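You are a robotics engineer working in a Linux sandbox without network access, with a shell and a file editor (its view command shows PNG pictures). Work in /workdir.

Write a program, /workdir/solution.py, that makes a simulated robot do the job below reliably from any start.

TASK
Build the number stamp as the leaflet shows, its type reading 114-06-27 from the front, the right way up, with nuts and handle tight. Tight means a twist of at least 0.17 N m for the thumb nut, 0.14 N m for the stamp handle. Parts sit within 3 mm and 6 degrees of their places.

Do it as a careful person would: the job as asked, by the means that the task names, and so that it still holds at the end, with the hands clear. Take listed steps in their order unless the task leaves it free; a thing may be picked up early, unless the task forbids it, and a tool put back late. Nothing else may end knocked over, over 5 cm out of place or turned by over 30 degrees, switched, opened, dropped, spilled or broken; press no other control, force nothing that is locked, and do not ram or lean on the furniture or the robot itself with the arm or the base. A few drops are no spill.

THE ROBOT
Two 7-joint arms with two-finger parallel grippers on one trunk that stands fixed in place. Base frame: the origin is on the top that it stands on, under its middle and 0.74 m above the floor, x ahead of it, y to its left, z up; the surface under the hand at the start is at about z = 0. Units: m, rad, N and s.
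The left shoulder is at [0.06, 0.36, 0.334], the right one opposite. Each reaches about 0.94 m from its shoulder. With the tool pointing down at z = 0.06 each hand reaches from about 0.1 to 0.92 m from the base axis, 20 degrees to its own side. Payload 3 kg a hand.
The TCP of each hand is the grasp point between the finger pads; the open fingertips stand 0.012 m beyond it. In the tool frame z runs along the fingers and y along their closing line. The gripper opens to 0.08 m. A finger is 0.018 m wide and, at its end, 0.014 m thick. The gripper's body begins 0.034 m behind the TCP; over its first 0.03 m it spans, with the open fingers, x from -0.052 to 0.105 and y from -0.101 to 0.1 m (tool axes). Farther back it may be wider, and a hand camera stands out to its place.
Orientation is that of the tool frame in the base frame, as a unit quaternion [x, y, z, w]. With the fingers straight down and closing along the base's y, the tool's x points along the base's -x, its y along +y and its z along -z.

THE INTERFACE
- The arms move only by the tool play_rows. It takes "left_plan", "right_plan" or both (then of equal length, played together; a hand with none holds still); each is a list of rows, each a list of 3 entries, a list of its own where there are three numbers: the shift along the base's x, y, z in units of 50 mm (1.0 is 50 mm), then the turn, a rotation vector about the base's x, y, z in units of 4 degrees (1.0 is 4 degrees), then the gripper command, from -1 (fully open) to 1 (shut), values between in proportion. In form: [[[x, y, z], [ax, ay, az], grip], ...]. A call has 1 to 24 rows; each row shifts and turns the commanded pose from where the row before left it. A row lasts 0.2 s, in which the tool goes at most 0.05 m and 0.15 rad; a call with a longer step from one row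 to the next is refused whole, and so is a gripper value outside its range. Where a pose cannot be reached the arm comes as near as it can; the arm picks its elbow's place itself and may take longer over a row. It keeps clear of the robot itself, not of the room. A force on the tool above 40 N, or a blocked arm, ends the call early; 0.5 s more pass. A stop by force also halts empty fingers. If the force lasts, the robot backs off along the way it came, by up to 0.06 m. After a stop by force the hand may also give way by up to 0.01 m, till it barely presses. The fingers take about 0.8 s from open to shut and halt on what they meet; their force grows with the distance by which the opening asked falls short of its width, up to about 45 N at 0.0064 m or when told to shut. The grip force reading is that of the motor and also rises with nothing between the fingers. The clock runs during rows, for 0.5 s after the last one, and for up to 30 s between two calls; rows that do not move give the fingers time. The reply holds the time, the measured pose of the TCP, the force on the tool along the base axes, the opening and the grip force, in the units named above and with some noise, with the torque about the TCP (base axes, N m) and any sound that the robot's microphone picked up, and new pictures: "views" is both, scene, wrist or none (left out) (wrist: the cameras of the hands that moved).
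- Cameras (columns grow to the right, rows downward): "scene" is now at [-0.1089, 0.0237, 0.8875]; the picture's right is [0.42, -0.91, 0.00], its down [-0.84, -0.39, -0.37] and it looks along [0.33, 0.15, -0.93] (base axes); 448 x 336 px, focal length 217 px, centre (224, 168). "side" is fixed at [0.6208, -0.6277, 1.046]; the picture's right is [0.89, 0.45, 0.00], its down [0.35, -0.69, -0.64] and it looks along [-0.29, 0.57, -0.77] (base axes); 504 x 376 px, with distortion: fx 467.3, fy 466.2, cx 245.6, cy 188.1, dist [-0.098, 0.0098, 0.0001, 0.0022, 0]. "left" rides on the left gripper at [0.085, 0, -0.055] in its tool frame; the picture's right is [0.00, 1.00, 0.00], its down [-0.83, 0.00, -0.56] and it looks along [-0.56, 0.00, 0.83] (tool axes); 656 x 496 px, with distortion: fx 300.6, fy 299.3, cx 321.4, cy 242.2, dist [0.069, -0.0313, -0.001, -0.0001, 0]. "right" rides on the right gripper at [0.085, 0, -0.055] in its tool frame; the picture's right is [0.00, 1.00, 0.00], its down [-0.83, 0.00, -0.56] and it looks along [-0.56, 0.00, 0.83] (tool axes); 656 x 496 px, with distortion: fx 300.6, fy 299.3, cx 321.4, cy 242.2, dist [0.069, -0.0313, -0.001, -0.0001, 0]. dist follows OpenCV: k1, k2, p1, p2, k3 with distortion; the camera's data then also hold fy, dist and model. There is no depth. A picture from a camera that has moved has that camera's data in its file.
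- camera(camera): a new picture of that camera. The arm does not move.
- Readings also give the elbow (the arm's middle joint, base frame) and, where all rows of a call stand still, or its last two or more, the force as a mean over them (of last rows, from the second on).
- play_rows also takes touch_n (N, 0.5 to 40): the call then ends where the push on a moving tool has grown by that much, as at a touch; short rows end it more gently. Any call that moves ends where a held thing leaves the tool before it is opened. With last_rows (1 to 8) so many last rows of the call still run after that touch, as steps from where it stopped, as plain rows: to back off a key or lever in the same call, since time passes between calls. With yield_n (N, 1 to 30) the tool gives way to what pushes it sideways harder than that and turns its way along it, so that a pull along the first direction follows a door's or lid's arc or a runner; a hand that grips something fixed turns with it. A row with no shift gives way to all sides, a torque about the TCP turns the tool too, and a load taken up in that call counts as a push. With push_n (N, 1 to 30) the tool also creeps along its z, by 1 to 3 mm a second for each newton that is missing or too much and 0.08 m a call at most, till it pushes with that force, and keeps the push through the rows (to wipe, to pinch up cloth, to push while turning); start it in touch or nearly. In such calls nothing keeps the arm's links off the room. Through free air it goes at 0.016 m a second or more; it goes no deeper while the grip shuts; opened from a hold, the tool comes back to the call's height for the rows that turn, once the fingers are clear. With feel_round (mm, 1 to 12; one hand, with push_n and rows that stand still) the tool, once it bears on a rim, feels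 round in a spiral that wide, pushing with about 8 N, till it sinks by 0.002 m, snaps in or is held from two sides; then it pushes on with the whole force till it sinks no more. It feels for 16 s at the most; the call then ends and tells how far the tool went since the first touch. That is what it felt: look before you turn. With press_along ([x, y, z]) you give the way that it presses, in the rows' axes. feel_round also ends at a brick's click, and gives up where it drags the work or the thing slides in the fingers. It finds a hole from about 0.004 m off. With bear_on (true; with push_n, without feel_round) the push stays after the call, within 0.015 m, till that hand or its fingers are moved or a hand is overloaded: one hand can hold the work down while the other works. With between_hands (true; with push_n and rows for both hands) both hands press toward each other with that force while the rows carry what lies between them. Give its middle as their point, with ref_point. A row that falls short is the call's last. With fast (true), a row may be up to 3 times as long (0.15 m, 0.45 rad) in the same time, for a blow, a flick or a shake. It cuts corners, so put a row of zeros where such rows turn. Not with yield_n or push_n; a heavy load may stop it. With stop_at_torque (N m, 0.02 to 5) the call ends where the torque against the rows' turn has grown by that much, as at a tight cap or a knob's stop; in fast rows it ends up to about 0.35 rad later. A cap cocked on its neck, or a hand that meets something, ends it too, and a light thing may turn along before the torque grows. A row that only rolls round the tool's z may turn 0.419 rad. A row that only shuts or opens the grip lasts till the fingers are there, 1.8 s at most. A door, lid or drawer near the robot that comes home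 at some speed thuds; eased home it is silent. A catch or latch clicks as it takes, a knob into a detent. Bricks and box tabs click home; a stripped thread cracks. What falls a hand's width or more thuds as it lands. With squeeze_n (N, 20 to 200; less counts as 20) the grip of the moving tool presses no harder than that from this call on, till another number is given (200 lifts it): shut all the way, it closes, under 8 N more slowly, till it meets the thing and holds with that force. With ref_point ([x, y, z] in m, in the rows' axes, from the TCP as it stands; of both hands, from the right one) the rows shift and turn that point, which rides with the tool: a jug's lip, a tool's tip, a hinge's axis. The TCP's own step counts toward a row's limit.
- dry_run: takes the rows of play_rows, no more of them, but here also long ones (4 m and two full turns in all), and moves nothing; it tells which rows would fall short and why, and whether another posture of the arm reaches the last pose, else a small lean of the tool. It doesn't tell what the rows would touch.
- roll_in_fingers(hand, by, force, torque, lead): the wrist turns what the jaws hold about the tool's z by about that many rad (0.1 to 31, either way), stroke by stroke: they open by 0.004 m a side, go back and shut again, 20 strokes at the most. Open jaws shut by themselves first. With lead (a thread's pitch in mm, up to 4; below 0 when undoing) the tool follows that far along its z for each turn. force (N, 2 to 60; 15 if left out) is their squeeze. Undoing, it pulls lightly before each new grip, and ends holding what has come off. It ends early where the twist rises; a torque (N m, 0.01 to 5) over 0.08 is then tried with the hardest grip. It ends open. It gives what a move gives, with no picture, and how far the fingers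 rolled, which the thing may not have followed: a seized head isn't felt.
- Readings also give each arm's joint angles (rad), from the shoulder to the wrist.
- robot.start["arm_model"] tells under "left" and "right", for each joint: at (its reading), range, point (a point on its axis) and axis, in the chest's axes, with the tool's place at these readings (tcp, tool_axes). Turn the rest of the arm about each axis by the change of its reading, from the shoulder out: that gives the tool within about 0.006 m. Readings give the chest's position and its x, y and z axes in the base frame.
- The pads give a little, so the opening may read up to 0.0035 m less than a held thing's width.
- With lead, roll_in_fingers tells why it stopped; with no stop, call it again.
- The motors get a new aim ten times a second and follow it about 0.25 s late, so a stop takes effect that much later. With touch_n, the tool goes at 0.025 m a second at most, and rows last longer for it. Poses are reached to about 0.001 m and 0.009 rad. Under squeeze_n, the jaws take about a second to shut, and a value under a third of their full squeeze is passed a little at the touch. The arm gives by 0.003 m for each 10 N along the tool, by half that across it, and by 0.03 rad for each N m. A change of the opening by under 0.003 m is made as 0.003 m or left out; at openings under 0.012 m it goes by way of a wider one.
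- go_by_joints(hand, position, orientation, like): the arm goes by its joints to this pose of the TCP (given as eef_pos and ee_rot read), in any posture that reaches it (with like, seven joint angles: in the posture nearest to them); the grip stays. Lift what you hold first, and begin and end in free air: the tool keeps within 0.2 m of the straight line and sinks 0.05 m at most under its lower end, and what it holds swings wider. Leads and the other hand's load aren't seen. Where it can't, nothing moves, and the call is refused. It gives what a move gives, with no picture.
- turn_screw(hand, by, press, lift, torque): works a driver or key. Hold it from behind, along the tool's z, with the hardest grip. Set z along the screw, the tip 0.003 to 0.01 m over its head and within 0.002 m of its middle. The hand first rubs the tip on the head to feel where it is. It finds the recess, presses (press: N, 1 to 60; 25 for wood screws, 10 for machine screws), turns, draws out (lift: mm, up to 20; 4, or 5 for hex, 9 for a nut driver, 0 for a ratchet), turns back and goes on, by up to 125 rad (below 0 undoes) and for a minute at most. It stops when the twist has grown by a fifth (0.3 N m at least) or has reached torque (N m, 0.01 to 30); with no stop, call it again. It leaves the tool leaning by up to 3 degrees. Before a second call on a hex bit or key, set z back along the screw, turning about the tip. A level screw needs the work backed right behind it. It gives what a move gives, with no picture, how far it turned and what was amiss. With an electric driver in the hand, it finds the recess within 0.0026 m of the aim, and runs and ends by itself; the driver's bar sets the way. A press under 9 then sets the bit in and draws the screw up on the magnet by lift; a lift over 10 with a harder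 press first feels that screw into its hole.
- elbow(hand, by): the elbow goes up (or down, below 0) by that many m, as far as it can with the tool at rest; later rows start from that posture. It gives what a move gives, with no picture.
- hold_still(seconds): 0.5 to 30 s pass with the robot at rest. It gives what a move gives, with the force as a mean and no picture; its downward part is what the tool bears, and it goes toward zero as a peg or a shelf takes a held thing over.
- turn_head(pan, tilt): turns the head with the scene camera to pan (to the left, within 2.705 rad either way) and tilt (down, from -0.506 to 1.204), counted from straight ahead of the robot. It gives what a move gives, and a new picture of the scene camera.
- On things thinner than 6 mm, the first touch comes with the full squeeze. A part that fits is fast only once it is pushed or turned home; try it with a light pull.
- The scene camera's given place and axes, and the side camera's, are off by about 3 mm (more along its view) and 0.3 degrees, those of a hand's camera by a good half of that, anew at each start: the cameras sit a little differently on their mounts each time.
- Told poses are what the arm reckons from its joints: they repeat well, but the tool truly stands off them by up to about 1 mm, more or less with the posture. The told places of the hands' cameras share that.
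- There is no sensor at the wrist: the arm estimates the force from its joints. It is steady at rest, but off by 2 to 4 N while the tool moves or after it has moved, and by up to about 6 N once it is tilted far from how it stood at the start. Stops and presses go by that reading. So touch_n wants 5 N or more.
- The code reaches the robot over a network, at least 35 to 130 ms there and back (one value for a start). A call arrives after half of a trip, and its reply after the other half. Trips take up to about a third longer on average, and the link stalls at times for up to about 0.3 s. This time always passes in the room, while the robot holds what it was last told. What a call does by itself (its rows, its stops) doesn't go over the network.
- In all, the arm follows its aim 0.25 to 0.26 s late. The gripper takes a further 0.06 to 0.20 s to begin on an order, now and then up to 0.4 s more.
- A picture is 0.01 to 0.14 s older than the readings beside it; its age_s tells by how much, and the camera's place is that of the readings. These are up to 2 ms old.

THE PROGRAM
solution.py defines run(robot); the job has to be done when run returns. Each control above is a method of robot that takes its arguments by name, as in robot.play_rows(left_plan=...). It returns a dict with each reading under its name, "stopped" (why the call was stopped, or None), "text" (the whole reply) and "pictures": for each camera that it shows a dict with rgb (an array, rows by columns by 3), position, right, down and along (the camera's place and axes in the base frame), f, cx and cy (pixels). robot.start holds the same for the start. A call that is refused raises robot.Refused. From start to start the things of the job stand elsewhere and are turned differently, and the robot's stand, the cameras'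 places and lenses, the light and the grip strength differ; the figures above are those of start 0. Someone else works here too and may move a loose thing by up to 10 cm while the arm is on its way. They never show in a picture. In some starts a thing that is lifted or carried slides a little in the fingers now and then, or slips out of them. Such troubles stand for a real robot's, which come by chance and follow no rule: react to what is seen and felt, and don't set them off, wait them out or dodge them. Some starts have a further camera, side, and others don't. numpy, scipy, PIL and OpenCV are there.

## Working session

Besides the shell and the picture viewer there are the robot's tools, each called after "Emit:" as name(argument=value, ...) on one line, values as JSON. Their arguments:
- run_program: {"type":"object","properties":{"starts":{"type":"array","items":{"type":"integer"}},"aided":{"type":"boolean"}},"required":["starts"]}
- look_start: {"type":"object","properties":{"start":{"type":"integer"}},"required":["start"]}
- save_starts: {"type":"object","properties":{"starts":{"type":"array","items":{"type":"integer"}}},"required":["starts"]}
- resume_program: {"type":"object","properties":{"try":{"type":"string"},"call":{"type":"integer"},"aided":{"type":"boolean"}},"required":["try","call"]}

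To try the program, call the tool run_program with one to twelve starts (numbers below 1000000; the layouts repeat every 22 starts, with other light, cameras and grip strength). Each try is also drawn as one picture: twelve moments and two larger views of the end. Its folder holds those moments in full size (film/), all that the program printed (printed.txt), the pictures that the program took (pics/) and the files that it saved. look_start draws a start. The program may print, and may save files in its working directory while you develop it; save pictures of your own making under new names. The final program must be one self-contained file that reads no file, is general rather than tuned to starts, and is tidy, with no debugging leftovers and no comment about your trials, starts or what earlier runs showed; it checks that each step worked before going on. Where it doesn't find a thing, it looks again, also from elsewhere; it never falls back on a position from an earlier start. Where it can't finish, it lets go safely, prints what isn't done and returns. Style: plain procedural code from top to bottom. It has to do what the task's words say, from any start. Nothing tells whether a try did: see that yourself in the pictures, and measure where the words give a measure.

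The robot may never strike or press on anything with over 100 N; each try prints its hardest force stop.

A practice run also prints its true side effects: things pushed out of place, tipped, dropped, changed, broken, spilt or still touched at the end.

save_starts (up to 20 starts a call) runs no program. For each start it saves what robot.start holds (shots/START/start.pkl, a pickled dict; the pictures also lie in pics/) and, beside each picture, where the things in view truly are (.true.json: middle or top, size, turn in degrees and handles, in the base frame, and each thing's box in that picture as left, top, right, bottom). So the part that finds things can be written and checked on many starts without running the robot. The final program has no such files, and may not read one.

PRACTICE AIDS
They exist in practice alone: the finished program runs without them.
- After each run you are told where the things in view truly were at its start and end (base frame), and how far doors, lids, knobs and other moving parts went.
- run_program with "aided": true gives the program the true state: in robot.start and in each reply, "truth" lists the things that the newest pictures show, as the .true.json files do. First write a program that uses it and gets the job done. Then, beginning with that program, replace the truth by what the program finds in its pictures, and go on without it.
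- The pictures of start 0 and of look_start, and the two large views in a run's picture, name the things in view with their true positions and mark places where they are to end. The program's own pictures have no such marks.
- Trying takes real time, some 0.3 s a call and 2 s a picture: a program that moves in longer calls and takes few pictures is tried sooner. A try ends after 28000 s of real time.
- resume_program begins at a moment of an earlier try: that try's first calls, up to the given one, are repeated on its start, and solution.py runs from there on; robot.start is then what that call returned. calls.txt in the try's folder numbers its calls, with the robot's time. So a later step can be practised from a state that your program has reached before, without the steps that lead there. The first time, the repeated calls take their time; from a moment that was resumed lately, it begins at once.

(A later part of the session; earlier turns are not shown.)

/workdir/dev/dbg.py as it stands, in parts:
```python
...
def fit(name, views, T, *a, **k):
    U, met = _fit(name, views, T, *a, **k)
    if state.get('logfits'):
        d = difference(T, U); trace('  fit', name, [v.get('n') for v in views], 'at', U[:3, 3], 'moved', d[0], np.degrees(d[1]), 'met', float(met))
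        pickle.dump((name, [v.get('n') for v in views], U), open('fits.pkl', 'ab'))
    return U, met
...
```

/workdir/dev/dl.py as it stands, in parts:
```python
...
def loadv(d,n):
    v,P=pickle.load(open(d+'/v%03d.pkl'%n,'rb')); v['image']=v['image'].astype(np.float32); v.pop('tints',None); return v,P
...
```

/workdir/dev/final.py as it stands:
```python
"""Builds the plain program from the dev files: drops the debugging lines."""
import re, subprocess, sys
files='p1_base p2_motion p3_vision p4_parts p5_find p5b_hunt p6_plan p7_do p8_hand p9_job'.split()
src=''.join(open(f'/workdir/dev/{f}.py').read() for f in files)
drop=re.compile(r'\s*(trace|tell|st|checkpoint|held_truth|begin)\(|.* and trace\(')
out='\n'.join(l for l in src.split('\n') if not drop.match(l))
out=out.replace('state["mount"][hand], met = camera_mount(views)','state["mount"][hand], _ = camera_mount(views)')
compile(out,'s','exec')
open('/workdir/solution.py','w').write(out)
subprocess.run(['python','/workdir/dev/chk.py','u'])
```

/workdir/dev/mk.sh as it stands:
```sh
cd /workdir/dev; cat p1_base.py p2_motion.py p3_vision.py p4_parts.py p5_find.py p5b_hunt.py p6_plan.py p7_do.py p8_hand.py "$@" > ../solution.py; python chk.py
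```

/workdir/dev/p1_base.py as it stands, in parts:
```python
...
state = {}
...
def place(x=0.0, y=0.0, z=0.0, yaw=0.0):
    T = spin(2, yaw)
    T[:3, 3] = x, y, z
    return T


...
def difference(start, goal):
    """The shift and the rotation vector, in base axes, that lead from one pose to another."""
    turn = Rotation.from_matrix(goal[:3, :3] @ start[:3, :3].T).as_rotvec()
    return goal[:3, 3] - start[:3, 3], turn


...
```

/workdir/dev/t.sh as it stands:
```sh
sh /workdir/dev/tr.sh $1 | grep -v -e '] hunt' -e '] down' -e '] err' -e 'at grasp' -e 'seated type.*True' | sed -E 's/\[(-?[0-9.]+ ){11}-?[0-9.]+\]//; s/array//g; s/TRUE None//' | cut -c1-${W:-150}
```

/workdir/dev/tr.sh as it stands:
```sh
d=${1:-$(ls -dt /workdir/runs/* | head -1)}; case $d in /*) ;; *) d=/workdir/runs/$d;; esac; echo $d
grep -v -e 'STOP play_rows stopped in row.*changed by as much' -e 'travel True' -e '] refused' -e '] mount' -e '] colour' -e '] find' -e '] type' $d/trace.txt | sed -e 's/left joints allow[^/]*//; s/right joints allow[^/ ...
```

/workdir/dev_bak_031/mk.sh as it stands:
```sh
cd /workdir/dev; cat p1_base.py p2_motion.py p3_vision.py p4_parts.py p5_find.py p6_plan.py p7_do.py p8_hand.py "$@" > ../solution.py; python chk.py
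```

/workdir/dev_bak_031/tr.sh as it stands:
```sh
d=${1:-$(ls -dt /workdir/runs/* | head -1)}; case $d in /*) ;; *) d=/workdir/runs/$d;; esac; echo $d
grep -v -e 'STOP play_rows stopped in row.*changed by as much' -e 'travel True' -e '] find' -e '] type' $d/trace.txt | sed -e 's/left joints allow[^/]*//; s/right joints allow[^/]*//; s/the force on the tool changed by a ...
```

View /tmp/m.png

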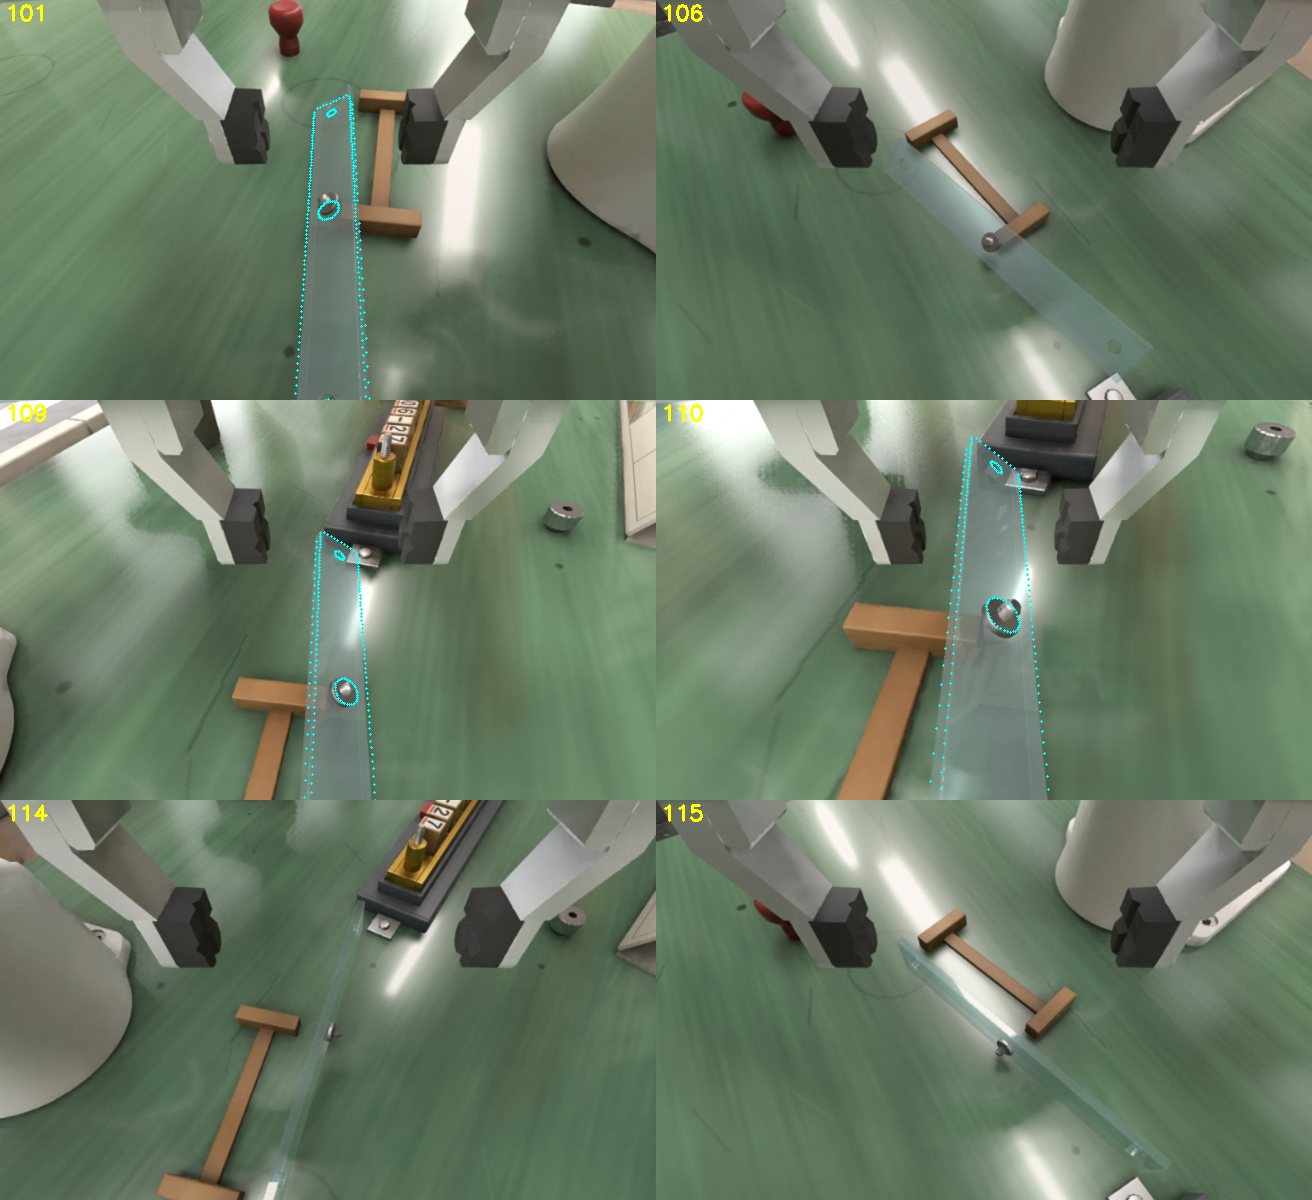

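```bash
cd /workdir/dev && cat > t64.py <<'EOF'
from dl import *
for d in sorted(glob.glob('/workdir/runs/03[89]*')):
    out=[]; last=None
    for f in sorted(glob.glob(d+'/v*.pkl'))[:70]:
        v,P=loadv(d,int(f[-7:-4]))
        if 'frame' in v['held'] and norm(v['held']['frame'][:2,3]-P['jig'][:2,3])<8:
            state['places']=P; T,met=fit('jig',[v],P['jig'],(3, 3, 0, 0, 0, 0.01), (2, 2, 0, 0, 0, 0.01)); s,w=difference(P['jig'],T)
            out.append('(%.1f %.1f %.2f m%.2f)'%(s[0],s[1],np.degrees(w[2]),met)); last=P['jig']
        elif last is not None and 'frame' in P:
            s,w=difference(last,P['frame']); state['places']=P; T,met=fit('frame',[v],last@place(z=17),(2,2,0,0,0,0),(2,2,2,.02,.02,.03)); s2,w2=difference(last,T)
            print(d[-3:],*out[:2],out[-1],len(out),'| let go at %.1f %.1f %.2f'%(s[0],s[1],np.degrees(w[2])),'seen %.1f %.1f %.2f'%(s2[0],s2[1],np.degrees(w2[2]))); break
EOF
python t64.py; grep -c felt /workdir/runs/039*/trace.txt; for r in 107 109 110 111 112; do sh t.sh 039_start$r | grep -v -e '=====.*direct' -e CHECKP -e 'screwed.*True' -e 'torque asked' -e '] contact' -e 'slid?' -e 'seated.*True' -e felt -e 'it sank' | cut -c1-110; done
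```

```text
100 (-0.4 0.0 -0.33 m0.67) (0.2 0.9 0.33 m0.94) (0.1 0.5 0.29 m0.97) 4 | let go at 0.0 0.7 0.01 seen -0.1 0.6 -0.04
101 (-0.6 0.3 0.17 m0.92) (0.2 0.7 0.44 m0.80) (0.2 0.7 0.44 m0.80) 2 | let go at 0.1 -0.6 0.23 seen 0.1 -0.7 0.33
102 (0.3 0.3 0.09 m0.72) (0.5 0.6 0.08 m0.76) (0.5 0.6 0.08 m0.76) 2 | let go at -0.0 -0.3 0.23 seen -0.0 -0.2 -0.17
103 (1.5 -0.0 0.15 m0.94) (-0.3 0.4 -0.02 m0.71) (-0.3 0.4 -0.02 m0.71) 2 | let go at -0.1 -0.3 0.10 seen 0.1 -0.6 0.01
104 (0.6 -0.4 -0.19 m0.93) (0.2 0.0 -0.15 m0.71) (0.2 0.0 -0.15 m0.71) 2 | let go at -0.1 0.2 0.32 seen 0.1 0.1 0.19
105 (2.5 -0.0 0.29 m0.00) (0.7 0.2 0.22 m0.92) (0.7 0.4 0.25 m0.92) 4 | let go at -0.1 0.5 0.25 seen 0.2 0.6 0.13
106 (1.0 0.0 0.19 m0.87) (-1.2 2.3 0.03 m0.74) (-1.0 0.9 -0.02 m0.76) 4 | let go at -1.4 0.4 0.05 seen -1.8 -0.1 0.13
107 (-0.4 0.0 -0.21 m0.80) (0.2 0.0 0.06 m0.91) (0.2 0.0 0.06 m0.91) 2 | let go at 0.2 -0.5 -0.09 seen 0.4 -0.5 -0.07
108 (-1.4 -0.0 0.45 m0.55) (0.4 0.2 0.13 m0.68) (0.4 0.2 0.13 m0.68) 2 | let go at -0.5 0.2 0.29 seen -0.2 0.5 0.15
109 (0.0 0.0 0.00 m0.00) (0.4 0.0 0.16 m0.81) (0.4 0.0 0.16 m0.81) 2 | let go at -0.2 0.2 -0.13 seen -0.4 0.4 -0.23
110 (0.7 -0.0 0.47 m0.93) (-0.1 -0.2 0.16 m0.58) (-0.1 -0.2 0.16 m0.58) 2 | let go at 0.4 -0.1 0.19 seen 0.4 -0.4 0.14
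111 (-0.7 -0.0 0.21 m0.86) (-0.0 -0.2 -0.15 m0.73) (-0.0 -0.2 -0.15 m0.73) 2 | let go at 0.1 -0.2 -0.04 seen -0.0 -0.2 0.10
112 (0.0 -0.0 0.19 m0.96) (0.0 0.0 0.17 m0.88) (-0.1 -0.3 0.11 m0.82) 4 | let go at -0.1 -0.2 -0.22 seen 0.0 -0.1 0.06
113 (0.0 0.0 0.00 m0.00) (0.3 1.5 0.04 m0.86) (0.3 1.5 0.04 m0.86) 2 | let go at 0.5 -0.0 -0.03 seen 0.7 0.7 0.03
/workdir/runs/039_start106/trace.txt:1
/workdir/runs/039_start107/trace.txt:1
/workdir/runs/039_start108/trace.txt:2
/workdir/runs/039_start109/trace.txt:0
/workdir/runs/039_start110/trace.txt:0
/workdir/runs/039_start111/trace.txt:0
/workdir/runs/039_start112/trace.txt:1
/workdir/runs/039_start113/trace.txt:2
/workdir/runs/039_start107
[56 88] STOP play_rows stopped in row 5 (left hand): the held thing left the tool; the commanded pose is now t
[56 90] LOST frame 0.0 [124.8 -177.6 85.7]
[78 148] inspect frame [23, 24, 25, 26] 2.08 0.95 [132.02 -163.06 23.] 0.0 0 
[161 259] ===== type 3 4 relay 0->0 right 3.2  30 30 [191.27 239.67 5.]
[206 313] ===== type 2 - relay 0->0 right 3.97  30 30 [201.94 284.32 5.]
[251 368] ===== type 0 0 relay 0->0 left 5.08  30 30 [224.01 373.31 5.]
[782 1067] RESULT None
/workdir/runs/039_start109
[97 147] no route right [-0.26 -0.36 1.86 2.8 -2.6 -0.4 -1.43] [0.25 0.31 0.8 2.65 -0.85 0.18 0.28]
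[97 147] no route right [-0.26 -0.36 1.86 2.8 -2.6 -0.4 -1.43] [0.96 1.07 0.16 1.08 -0.2 0.84 0.17]
[193 278] ===== type 3 4 relay 0->0 right 3.77  30 30 [180.41 263.3 5.]
[214 309] ===== type 3 4 relay 0->0 right 0.9  36 36 [320.67 19.96 0.]
[257 366] ===== type 2 - relay 0->0 right 4.42  30 30 [198.29 305.5 5.]
[799 1091] RESULT None
/workdir/runs/039_start110
[126 165] ===== type 3 4 relay 0->0 left 4.12  36 36 [249.61 397.68 5.]
[178 251] ===== type 2 - relay 0->0 left 4.67  30 30 [223.58 435.69 5.]
[230 330] ===== type 0 0 relay 0->0 left 4.43  36 36 [171.32 511.16 5.]
[270 394] STOP play_rows stopped in row 5 (right hand): the held thing left the tool; the commanded pose is no
[270 396] LOST type 0 0.0 [379.7 -20.9 92.7]
[292 435] inspect type 0 [65, 66, 67, 68] 1.81 0.71 [379.88 -20.78 18.] 0.0 0 
[1025 1133] RESULT None
/workdir/runs/039_start111
[151 190] ===== type 2 - relay 0->0 left 4.07  36 36 [237.01 461.98 5.]
[725 717] ===== nut 2 None relay 0->0 right 1.97  39 39 [426.78 -100.82 0.]
[861 905] checked None [0.5 -0.5 14.1] lean 0.2 Fz -2.2 Mz -0.29 op 35.1 g 0.0 | []
[1011 1118] RESULT None
/workdir/runs/039_start112
[136 169] ===== type 3 4 relay 0->0 right 4.83  30 30 [213.25 320.49 5.]
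[181 227] ===== type 2 - relay 0->0 right 5.96  30 30 [212.61 366.41 5.]
[199 251] STOP play_rows stopped in row 4 (right hand): the held thing left the tool; the commanded pose is no
[199 252] LOST type 2 0.0 [359.3 100.5 82.7]
[216 293] inspect type 2 [56, 57, 58, 59] 1.82 0.94 [361.07 100.8 18.] 0.0 0 
[230 312] STOP play_rows stopped in row 5 (right hand): the held thing left the tool; the commanded pose is no
[230 314] LOST type 2 0.0 [360.6 100.8 91.3]
[246 350] inspect type 2 [66, 67, 68, 69] 1.78 0.97 [360.26 100.68 18.] 0.0 0 
[561 750] checked None [-0.2 -0.7 14.1] lean 0.2 Fz 0.2 Mz -0.12 op 35.0 g 0.1 | []
[706 952] checked None [0.3 -0.1 15.2] lean 0.2 Fz 0.0 Mz -0.15 op 35.0 g 0.0 | []
[852 1163] RESULT None
```

```bash
cd /workdir/dev && wc -l p*.py dbg.py final.py mk.sh && cat p7_do.py
```

```text
   215 p1_base.py
   231 p2_motion.py
   156 p3_vision.py
   175 p4_parts.py
   176 p5_find.py
   172 p5b_hunt.py
   232 p6_plan.py
   150 p7_do.py
   276 p8_hand.py
   134 p9_job.py
    69 dbg.py
    10 final.py
     1 mk.sh
  1997 total


# ---------------------------------------------------------------- looking round

SURVEY = {"left": [(230, 480, 400), (380, 300, 430), (380, 60, 430), (200, 150, 400)],
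          "right": [(230, -480, 400), (380, -300, 430), (200, -170, 400)]}
CONVINCING = {"type": 0.7, "nut": 1.1, "handle": 2.0, "frame": 1.0, "cover": 0.8}  # scores that only the part itself gets
THINGS = ("leaflet", "jig", "rack", "frame", "rest", "cover", "handle", "nut 1", "nut 2")


def looking_at(x, y, distance, yaw=0.0, slant=0.0):
    """The tool's pose that points its camera at a place on the bench."""
    return place(x, y, 0, yaw) @ spin(1, -slant) @ place(z=distance) @ spin(1, 0.598) @ DOWN @ place(-85, 0, 55)


def clear_the_way():
    for hand in OTHER:
        T = tool_pose(hand)
        glide(hand, raised(T, max(0, 345 - T[2, 3])))
        glide(hand, place(min(0, 480 - T[0, 3])) @ tool_pose(hand))
    for hand in sorted(OTHER, key=lambda h: tool_pose(h)[1, 3] * MIRROR[h]):
        park(hand)


def calibrate(hand):
    views = []
    for width in (16, 46, 80):
        set_jaws(hand, width)
        views.append(look(hand))
    state["mount"][hand], met = camera_mount(views)
    state["calibrated"].add(hand)
    trace("mount", hand, state["mount"][hand][:3, 3], met)


def view_from(hand, T):
    """A list with the view from a pose of the tool, empty if the hand can't get there."""
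    if not go_to(hand, T):
        return []
    if hand not in state["calibrated"]:
        calibrate(hand)
    if opening(hand) < 75:
        set_jaws(hand, 80)
    return [look(hand)]


def wide_views():
    hands = sorted(SURVEY, key=lambda hand: bool(state["parked"][hand]))
    return [view for hand in hands for point in SURVEY[hand] for view in view_from(hand, looking_at(*point))]


def close_views(point, count=3):
    """Views down on a place from near by and from different sides, with whichever hand gets there."""
    x, y = np.clip(point[:2], (130, -640), (480, 640))
    hands = sorted(OTHER, key=lambda h: y * MIRROR[h] + 150 * bool(state["parked"][h]))
    views = []
    for (distance, slant), hand, yaw in itertools.product(((225, 0.42), (300, 0.7), (340, 0.25)), hands, (0, 120, -120, 60, -60, 180)):
        if len(views) < count:
            views += view_from(hand, looking_at(x, y, distance, np.radians(yaw), slant))
    return views


def middle_of(name, T):
    return carry(T, extent(name)[0])


def note(name, T):
    """Keeps a thing's pose; the fronts of the jig and the rack are the sides that face the robot."""
    state["places"][name] = T @ spin(2, np.pi * (name in ("jig", "rack") and T[1, 0] > 0))
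    state["missing"].pop(name, None)


def lose(name):
    state["missing"][name] = state["places"].pop(name)


def read_rack(views):
    """Notes the type that stand in the rack's pockets, with their signs."""
    for k, pocket in enumerate(POCKETS):
        name = f"type {k}"
        if name not in state["taken"]:
            T, _ = fit(name, views, state["places"]["rack"] @ pocket, (3, 3, 0, 0, 0, 0), (2, 2, 0, 0, 0, 0.03))
            sign, match, T = read_label(views, T)
            trace("type", k, sign, round(match, 2))
            if match > 0.55:
                note(name, T)
                state["signs"][name] = sign
            elif name in state["places"]:
                lose(name)


def survey():
    """Finds the things on the bench. What doesn't show at first is looked for from elsewhere."""
    views = wide_views()
    state["bench"] = bench_region(views)
    for name in THINGS:
        T = find(name, views, state["bench"])
        if T is not None:
            note(name, T)
    for name in ("jig", "rack", "frame", "cover", "handle", "nut 1", "nut 2"):
        if name not in state["places"] and not locate(name):
            return name
    read_rack(close_views(state["places"]["rack"][:3, 3], 2) or views)
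    return None


def search_places(name):
    """Sets of views, each with the region that it covers: round where a part was last, then everywhere."""
    if name in state["missing"]:
        last = middle_of(name, state["missing"][name])
        yield close_views(last), region_about(last, 170)
    yield wide_views(), state["bench"]
    for point in itertools.product((400, 230), (0, 280, -280, 540, -540)):
        yield close_views(point, 2), region_about(point, 190)


def inspect(name, T):
    """Looks closely where a part seems to be. Gives how sure it is to be there, 1 being just enough, and its pose."""
    point = middle_of(name, T)
    views = close_views(point, 4)
    if not views:
        return 0.0, T
    found = hunt(name, views, region_about(point, extent(name)[1].max() + 15))[:2]
    fits = [(score, *polish(name, views, P)) for score, P in found if score >= found[0][0] - 0.2]
    score, T, met = max(fits, key=lambda fitted: fitted[0] + fitted[2])
    misses = sum(norm(middle_of(name, T) - miss) < 15 for miss in state["misses"])
    trace("inspect", name, [v["n"] for v in views], score, float(met), middle_of(name, T), np.degrees(lean_of(T)), misses, "TRUE", true_near(name, T))
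    return score / CONVINCING[kind(name)] * min(met / 0.6, 1) * 0.8 ** misses, T


def locate(name):
    """Looks for a thing till it is found. Tells whether it was."""
    best, best_pose = 0.0, None
    for stage, (views, region) in enumerate(search_places(name)):
        if name in ("jig", "rack") or kind(name) == "type" and name not in state["taken"]:
            holder = "jig" if name == "jig" else "rack"
            T = find(holder, views, region)
            if T is not None:
                note(holder, T)
                read_rack(views * (holder == "rack"))
            if name in state["places"]:
                return True
        found = hunt(name, views, region)[:3] if views and kind(name) in CONVINCING else []
        trace("hunt", name, stage, [v["n"] for v in views], [(round(score, 2), middle_of(name, T).round()) for score, T in found])
        for score, T in found:
            if best < 1.3 and score > 0.5 * CONVINCING[kind(name)]:
                best, best_pose = max((best, best_pose), inspect(name, T), key=lambda found: found[0])
        if best > (1.3, 1.0, 0.85)[min(stage, 2)]:
            note(name, best_pose)
            return True
    return False
```

```bash
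cd /workdir/dev && cat p6_plan.py
```

```text
# ---------------------------------------------------------------- choosing grasps

TILTS = np.radians([0, 10, -10, 20, -20, 30, -30, 40, -40, 50, 60])
ACROSS, LENGTHWISE, ROUND = (0, 180), (90, 270), range(0, 360, 20)
ALONG = (0, 25, -25, 50, -50, 75, -75, 100, -100)
HOLDS = {  # the turns of the jaws in degrees, the width between them, places along the part, the fingertips' height, cost
    "frame": [(ACROSS, 32, ALONG[:3], 2, 0), (ACROSS, 32, ALONG[:3], 7.5, 0.1)],
    "end": [(ACROSS, 32, (STUD, -STUD), 7.5, 0), (LENGTHWISE, 14.6, (STUD, -STUD), 17, 0.3)],
    "type": [(ACROSS, 20, [0], 19, 0), (ACROSS, 20, [0], 25, 0.8), (LENGTHWISE, 14, [0], 19, 1.5), (LENGTHWISE, 14, [0], 25, 2.3)],
    "cover": [(ACROSS, 30, ALONG, -5, 0), (ACROSS, 30, ALONG, 0.5, 0.2), (range(0, 360, 30), 6, [0], 8.8, 5)],
    "nut": [(ROUND, 23, [0], 2.5, 0)],
    "handle": [(ROUND, 30, [0], 16, 0)],
}
TIPPING = {  # holds, as height and widths across y and x; the leans in degrees at which a part may be let go, best first
    "type": ([(29, 20, 14), (18, 20, 14), (9, 20, 14)], (0, 8, 90, 110, 130, 180)),
    "nut": ([(9.5, 23, 23), (6, 23, 23), (13, 23, 23)], (0, 12, 24, 90, 100, 110, 180)),
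    "handle": ([(28, 30, 30), (5, 18, 18)], (0, 8, 75, 90, 105, 180)),
}


def is_fallen(name, T):
    return lean_of(T) > {"frame": 0.3, "cover": 0.9}.get(name, 0.2)


def jaw_turns(name, T):
    """The turns about a fallen part's axis at which the jaws can be set on it."""
    if kind(name) == "type":
        return np.radians([0, 90, 180, 270])
    return np.arctan2(T[2, 1], T[2, 0]) + np.radians(range(0, 360, 180 if lean_of(T) < 2.8 else 45))


def clears_bench(tools, width):
    return (lowest(tools[:, None] @ BODY) > 3) & (lowest(tools[:, None] @ finger_boxes(width, 6)) > 0.2)


def grasps(name, T):
    """The ways to hold a part that has a pose, cheapest first: cost, the tool's pose in the part's axes, width."""
    found = []
    if is_fallen(name, T):
        middle, half = extent(name)
        pivots = [(place(z=z, yaw=turn), widths[k % 2]) for z, *widths in TIPPING[kind(name)][0] for k, turn in enumerate(jaw_turns(name, T))]
        pivots += [(place(*middle + T[:3, :3].T @ np.cross(T[:3, 2], [0, 0, aside])) @ spin(0, roll), 2 * half[2])
                   for roll in (np.pi / 2, -np.pi / 2) for aside in (0, 4, -4)]
        for (pivot, width), back in itertools.product(pivots, range(0, 11, 2)):
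            holds = pivot @ spin(1, np.radians(range(0, 360, 4))) @ DOWN @ place(z=-back)
            for G in holds[((T @ holds)[:, 2, 2] < -0.5) & (np.abs((T @ holds)[:, 2, 1]) < 0.5) & clears_bench(T @ holds, width)]:
                found.append((0.15 * (back + norm(pivot[:2, 3])) + 0.5 * lean_of(T @ G @ DOWN) + 3 * (T @ G)[2, 1] ** 2, G, width))
    else:
        for yaws, width, places, floor, cost in HOLDS[kind(name)]:
            for yaw, x, tilt in itertools.product(yaws, places, TILTS):
                G = place(x, 0, floor + FINGERTIP * np.cos(tilt) + 9 * abs(np.sin(tilt)), np.radians(yaw)) @ spin(1, tilt) @ DOWN
                found.append((cost + (x / 55) ** 2 + 2 * abs(tilt) + 2 * tilt ** 2, G, width))
    return sorted(found, key=lambda grasp: grasp[0])


def as_gripped(name, T):
    """The pose to which grasps refer: a cover that lies canted is taken with level jaws at its lower edge."""
    if name != "cover":
        return T
    roll = np.arcsin(T[2, 1])
    return raised(T @ spin(0, -roll), -min(15 * abs(np.sin(roll)), T[2, 3]))


def hover_above(tool, carried, solids):
    """The pose straight above a tool pose at which the hand and what it carries are free to travel."""
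    lifts = np.arange(30.0, 130, 10)
    moving = np.array([raised(tool, lift) for lift in lifts])[:, None] @ carried
    clear = (lowest(moving) >= LOOSE_TOP + 12) & (box_gap(moving, solids) >= 16)
    return raised(tool, lifts[clear.argmax()] if clear.any() else 70)


def access(name, hand, T, G, width, drops=(0,), onward=()):
    """How a hand can come to hold a part at a pose: least cost, postures above it, jaws' opening, drop, way out."""
    solids = obstacles(name)
    near = solids[np.array([point_gap(T[:3, 3], [solid]) for solid in solids]) < 260]
    for drop, (spare, margin) in itertools.product(drops, ((16, 3), (10, 1.5), (6, 1))):
        tool = raised(T, drop) @ G
        out = -tool[:3, 2] if name == "frame" and is_fallen(name, T) else np.array([0, 0, 1.0])
        path = np.array([place(*lift * out) @ tool for lift in (0, 15, 30)])[:, None]
        fingers, body = path @ finger_boxes(width, spare, margin), path @ BODY
        if (box_gap(fingers, near).min() > 0.2 and lowest(tool @ finger_boxes(width, spare)) > 0.2 and lowest(body).min() > 3
                and box_gap(body, np.concatenate([near, raised(T, drop) @ shape(name)["solids"]])).min() > 3
                and box_gap(path[:2] @ finger_boxes(width + spare), raised(T, drop) @ shape(name)["screens"]).min() > 0.2
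                and box_gap(G @ finger_boxes(width + 2, spare), shape(name)["screens"]) > 0):
            carried = np.concatenate([BODY, finger_boxes(width + spare), inv(G) @ shape(name)["solids"]])
            Q, costs = postures_along(hand, [hover_above(place(*20 * out[:2]) @ tool, carried, near), tool, *onward], solids)
            costs = costs + (16 - spare) / 15 + drop / 10
            return {"cost": costs.min(initial=np.inf), "Q": Q, "costs": costs, "jaws": width + spare, "drop": drop, "out": out}
    return {"cost": np.inf}


def is_barred(barred, hand, tool):
    """Whether this hand has failed at about this pose before."""
    return any(norm(shift) < 20 and norm(turn) < 0.4 for h, T in barred if h == hand for shift, turn in [difference(T, tool)])


def rolled(tool):
    """The poses that a wrist has to pass for a useful stroke."""
    return [tool @ spin(2, angle) for angle in (0.6, 0, -0.6)]


def plan_move(name, T, goals, barred=(), limit=12.0, drops=(0,), plumb=False):
    """The cheapest way for one hand to take a part from a pose to one of the goals, or None."""
    best, known, goals = None, {}, np.array(goals)
    for (cost, G, width), hand in itertools.product(grasps(name, T), OTHER):
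        if cost + 0.6 > limit:
            break
        tool = as_gripped(name, T) @ G
        fitting = goals[clears_bench(raised(goals @ G, max(drops)), width) & (np.abs((goals @ G)[:, 2, 1]) < 0.05)]
        if not len(fitting) or plumb and G[2, 2] > -0.999 or is_barred(barred, hand, tool):
            continue
        taking = access(name, hand, as_gripped(name, T), G, width)
        for goal in fitting if cost + taking["cost"] + 0.3 < limit else []:
            key = hand, width, (np.round(goal @ G, 1) + 0).tobytes()
            if key not in known:
                known[key] = access(name, hand, goal, G, width, drops, rolled(goal @ G) * plumb)
                known[key]["cost"] += np.inf if is_barred(barred, hand, goal @ G) else 0
            putting = known[key]
            if cost + taking["cost"] + putting["cost"] < limit:
                totals = cost + taking["costs"][:, None] + putting["costs"] + detour(putting["Q"], taking["Q"][:, None])
                if totals.min() < limit:
                    limit = totals.min() - 0.1
                    best = {"hand": hand, "G": G, "width": width, "start": T, "goal": goal, "take": taking, "put": putting,
                            "q": taking["Q"][totals.min(1).argmin()], "cost": limit}
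    return best


def free_spots(name):
    """Bare places on the bench where a part can be set down, the handiest first."""
    spots = [place(x, y, 0, -np.pi / 2) for x in range(200, 461, 20) for y in range(-400, 401, 20)]
    room = box_gap(np.array(spots)[:, None] @ shape(name)["solids"], obstacles(name), 60.0)
    handy = np.array([np.hypot(T[0, 3] - 370, T[1, 3] / 2) for T in spots]) - 5 * room
    found = []
    for k in np.argsort(handy):
        if room[k] > 22 and all(norm(spots[k][:2, 3] - T[:2, 3]) > 70 for T in found):
            found.append(spots[k])
    return found[:8]


def laid(name, spot, attitude):
    """The pose in which a part touches the bench at a spot when it has this attitude."""
    T = attitude.copy()
    T[:3, 3] = spot[:3, 3] - T[:3, :3] @ (extent(name)[0] * [0, 0, 1])
    return raised(T, -lowest(T @ shape(name)["screens"]))


def plan_relay(name, T, goals, barred, plumb):
    """A way to stand a part on the bench, at a place from which it can go on to one of the goals, or None."""
    for spot in free_spots(name):
        turned_spots = [spot @ spin(2, yaw) for yaw in np.radians(range(0, 360, 30 if kind(name) == "type" else 180))]
        turned_spots = [P for P in turned_spots if plan_move(name, P, goals, limit=5, plumb=plumb)]
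        plan = turned_spots and plan_move(name, T, turned_spots, barred)
        if plan:
            return plan
    return None


def plan_tipping(name, T, barred):
    """A way to turn a fallen part about the line between the jaws till it stands on the bench, or else lies there, or None."""
    for lean, spot in itertools.product(np.radians(TIPPING[kind(name)][1]), free_spots(name)[:5]):
        if lean < 1 or lean < lean_of(T) + 0.35 and norm(spot[:2, 3] - T[:2, 3]) > 50:
            attitudes = [spin(2, yaw) @ spin(1, lean) @ spin(2, -turn) for yaw in np.radians(range(0, 360, 30)) for turn in jaw_turns(name, T)]
            plan = plan_move(name, T, [laid(name, spot, attitude) for attitude in attitudes], barred, 8, (0, 3))
            if plan:
                return plan
    return None


def guiding(hand, G, width, path, cost, solids):
    """The plan for leading the frame along a path on the bench by one grasp. Its cost is infinite if that can't be done."""
    moving = (path @ G)[:, None] @ np.concatenate([BODY, finger_boxes(width, 10)])
    if box_gap(moving, solids).min() > 2:
        way = access("frame", hand, path[0], G, width, onward=path[2::2] @ G)
        if way["cost"] < np.inf:
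            return {"hand": hand, "G": G, "width": width, "take": way, "put": way, "path": path, "goal": path[-1],
                    "q": way["Q"][way["costs"].argmin()], "cost": cost + way["cost"]}
    return {"cost": np.inf}


def trail(T, end, heading, length):
    """The poses, 20 mm apart, of the frame as it trails behind an end that is pulled in a straight line."""
    start = carry(T, [end, 0, 0])
    angle = yaw_of(spin(2, -heading) @ T @ spin(2, np.pi * (end < 0)))
    return np.array([place(*start, heading) @ place(gone, yaw=2 * np.arctan(np.tan(angle / 2) * np.exp(-gone / 150)))
                     @ place(-abs(end)) @ spin(2, np.pi * (end < 0)) for gone in range(0, length + 1, 20)])


def plan_drag(T, goals, barred):
    """A way to pull the frame, which is too heavy to lift by an end, to where its middle can be gripped, or None."""
    solids, posts = obstacles("frame"), np.vstack([MAST[:1], foot_balls("left"), foot_balls("right")])
    best = {"cost": np.inf}
    for length, end, heading in itertools.product((80, 140, 200, 260), (STUD, -STUD), np.radians(range(0, 360, 20))):
        path = trail(T, end, heading, length)
        swept = path[1:, None] @ shape("frame")["solids"]
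        if (length / 200 > best["cost"] or box_gap(swept, solids).min() < 6 or path[:, 0, 3].min() < min(T[0, 3], 60) - 10
                or (point_gap(posts[:, :3] * [1, 1, 0], swept[:, 0]) < posts[:, 3] + 6).any()):
            continue
        onward = plan_move("frame", path[-1], goals, limit=min(4, best["cost"] - length / 200))
        for (cost, G, width), hand in itertools.product(grasps("end", T) if onward else [], OTHER):
            cost += length / 200 + onward["cost"] - 3
            if G[0, 3] == end and cost < best["cost"] and not is_barred(barred, hand, T @ G):
                best = min(best, guiding(hand, G, width, path, cost, solids), key=lambda plan: plan["cost"])
    return best if "path" in best else None


def rolling(T, lean, solids):
    """The poses of the frame as it is rolled about its length, over whatever is in the way, till it has this lean."""
    roll = np.arctan2(T[2, 1], T[2, 2])
    path, lifts = [T], np.arange(40.0, -30, -1)
    for angle in np.linspace(0, np.sign(roll) * lean - roll, 9)[1:]:
        P = place(*15 * angle * np.cross(T[:3, 0], [0, 0, 1])) @ T @ place(z=7) @ spin(0, angle) @ place(z=-7)
        moving = np.array([raised(P, lift) for lift in lifts])[:, None] @ shape("frame")["solids"]
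        path.append(raised(P, lifts[np.argmax((lowest(moving) < 0) | (box_gap(moving, solids, 1.0) < 0))] + 1.5))


def plan_roll(T, barred):
    """A way to roll the fallen frame by one of its posts till it drops back onto its bottom, or None."""
    solids, ways = obstacles("frame"), []
    for lean in np.arange(0, min(lean_of(T) - 0.2, 1.0), 0.3):
        path = rolling(T, lean, solids)
        for end, z, side, tilt, back in itertools.product((STUD, -STUD), (26, 29, 32), (1, -1), range(0, 360, 6), (0, 4, 8)):
            G = place(end, 0, z, side * np.pi / 2) @ spin(1, np.radians(tilt)) @ DOWN @ place(z=-back)
            if (path @ G)[:, 2, 2].max() < -0.45 and clears_bench(path @ G, 14.6).all():
                ways.append((lean + (z - 26 + back) / 10 + ((path @ G)[[0, -1], 2, 0] ** 2).sum(), G, path))
    best = {"cost": np.inf}
    for (cost, G, path), hand in itertools.product(sorted(ways, key=lambda way: way[0]), OTHER):
        if cost + 1 < best["cost"] and not is_barred(barred, hand, T @ G):
            best = min(best, guiding(hand, G, 14.6, path, cost, solids), key=lambda plan: plan["cost"])
    return best if "path" in best else None
```

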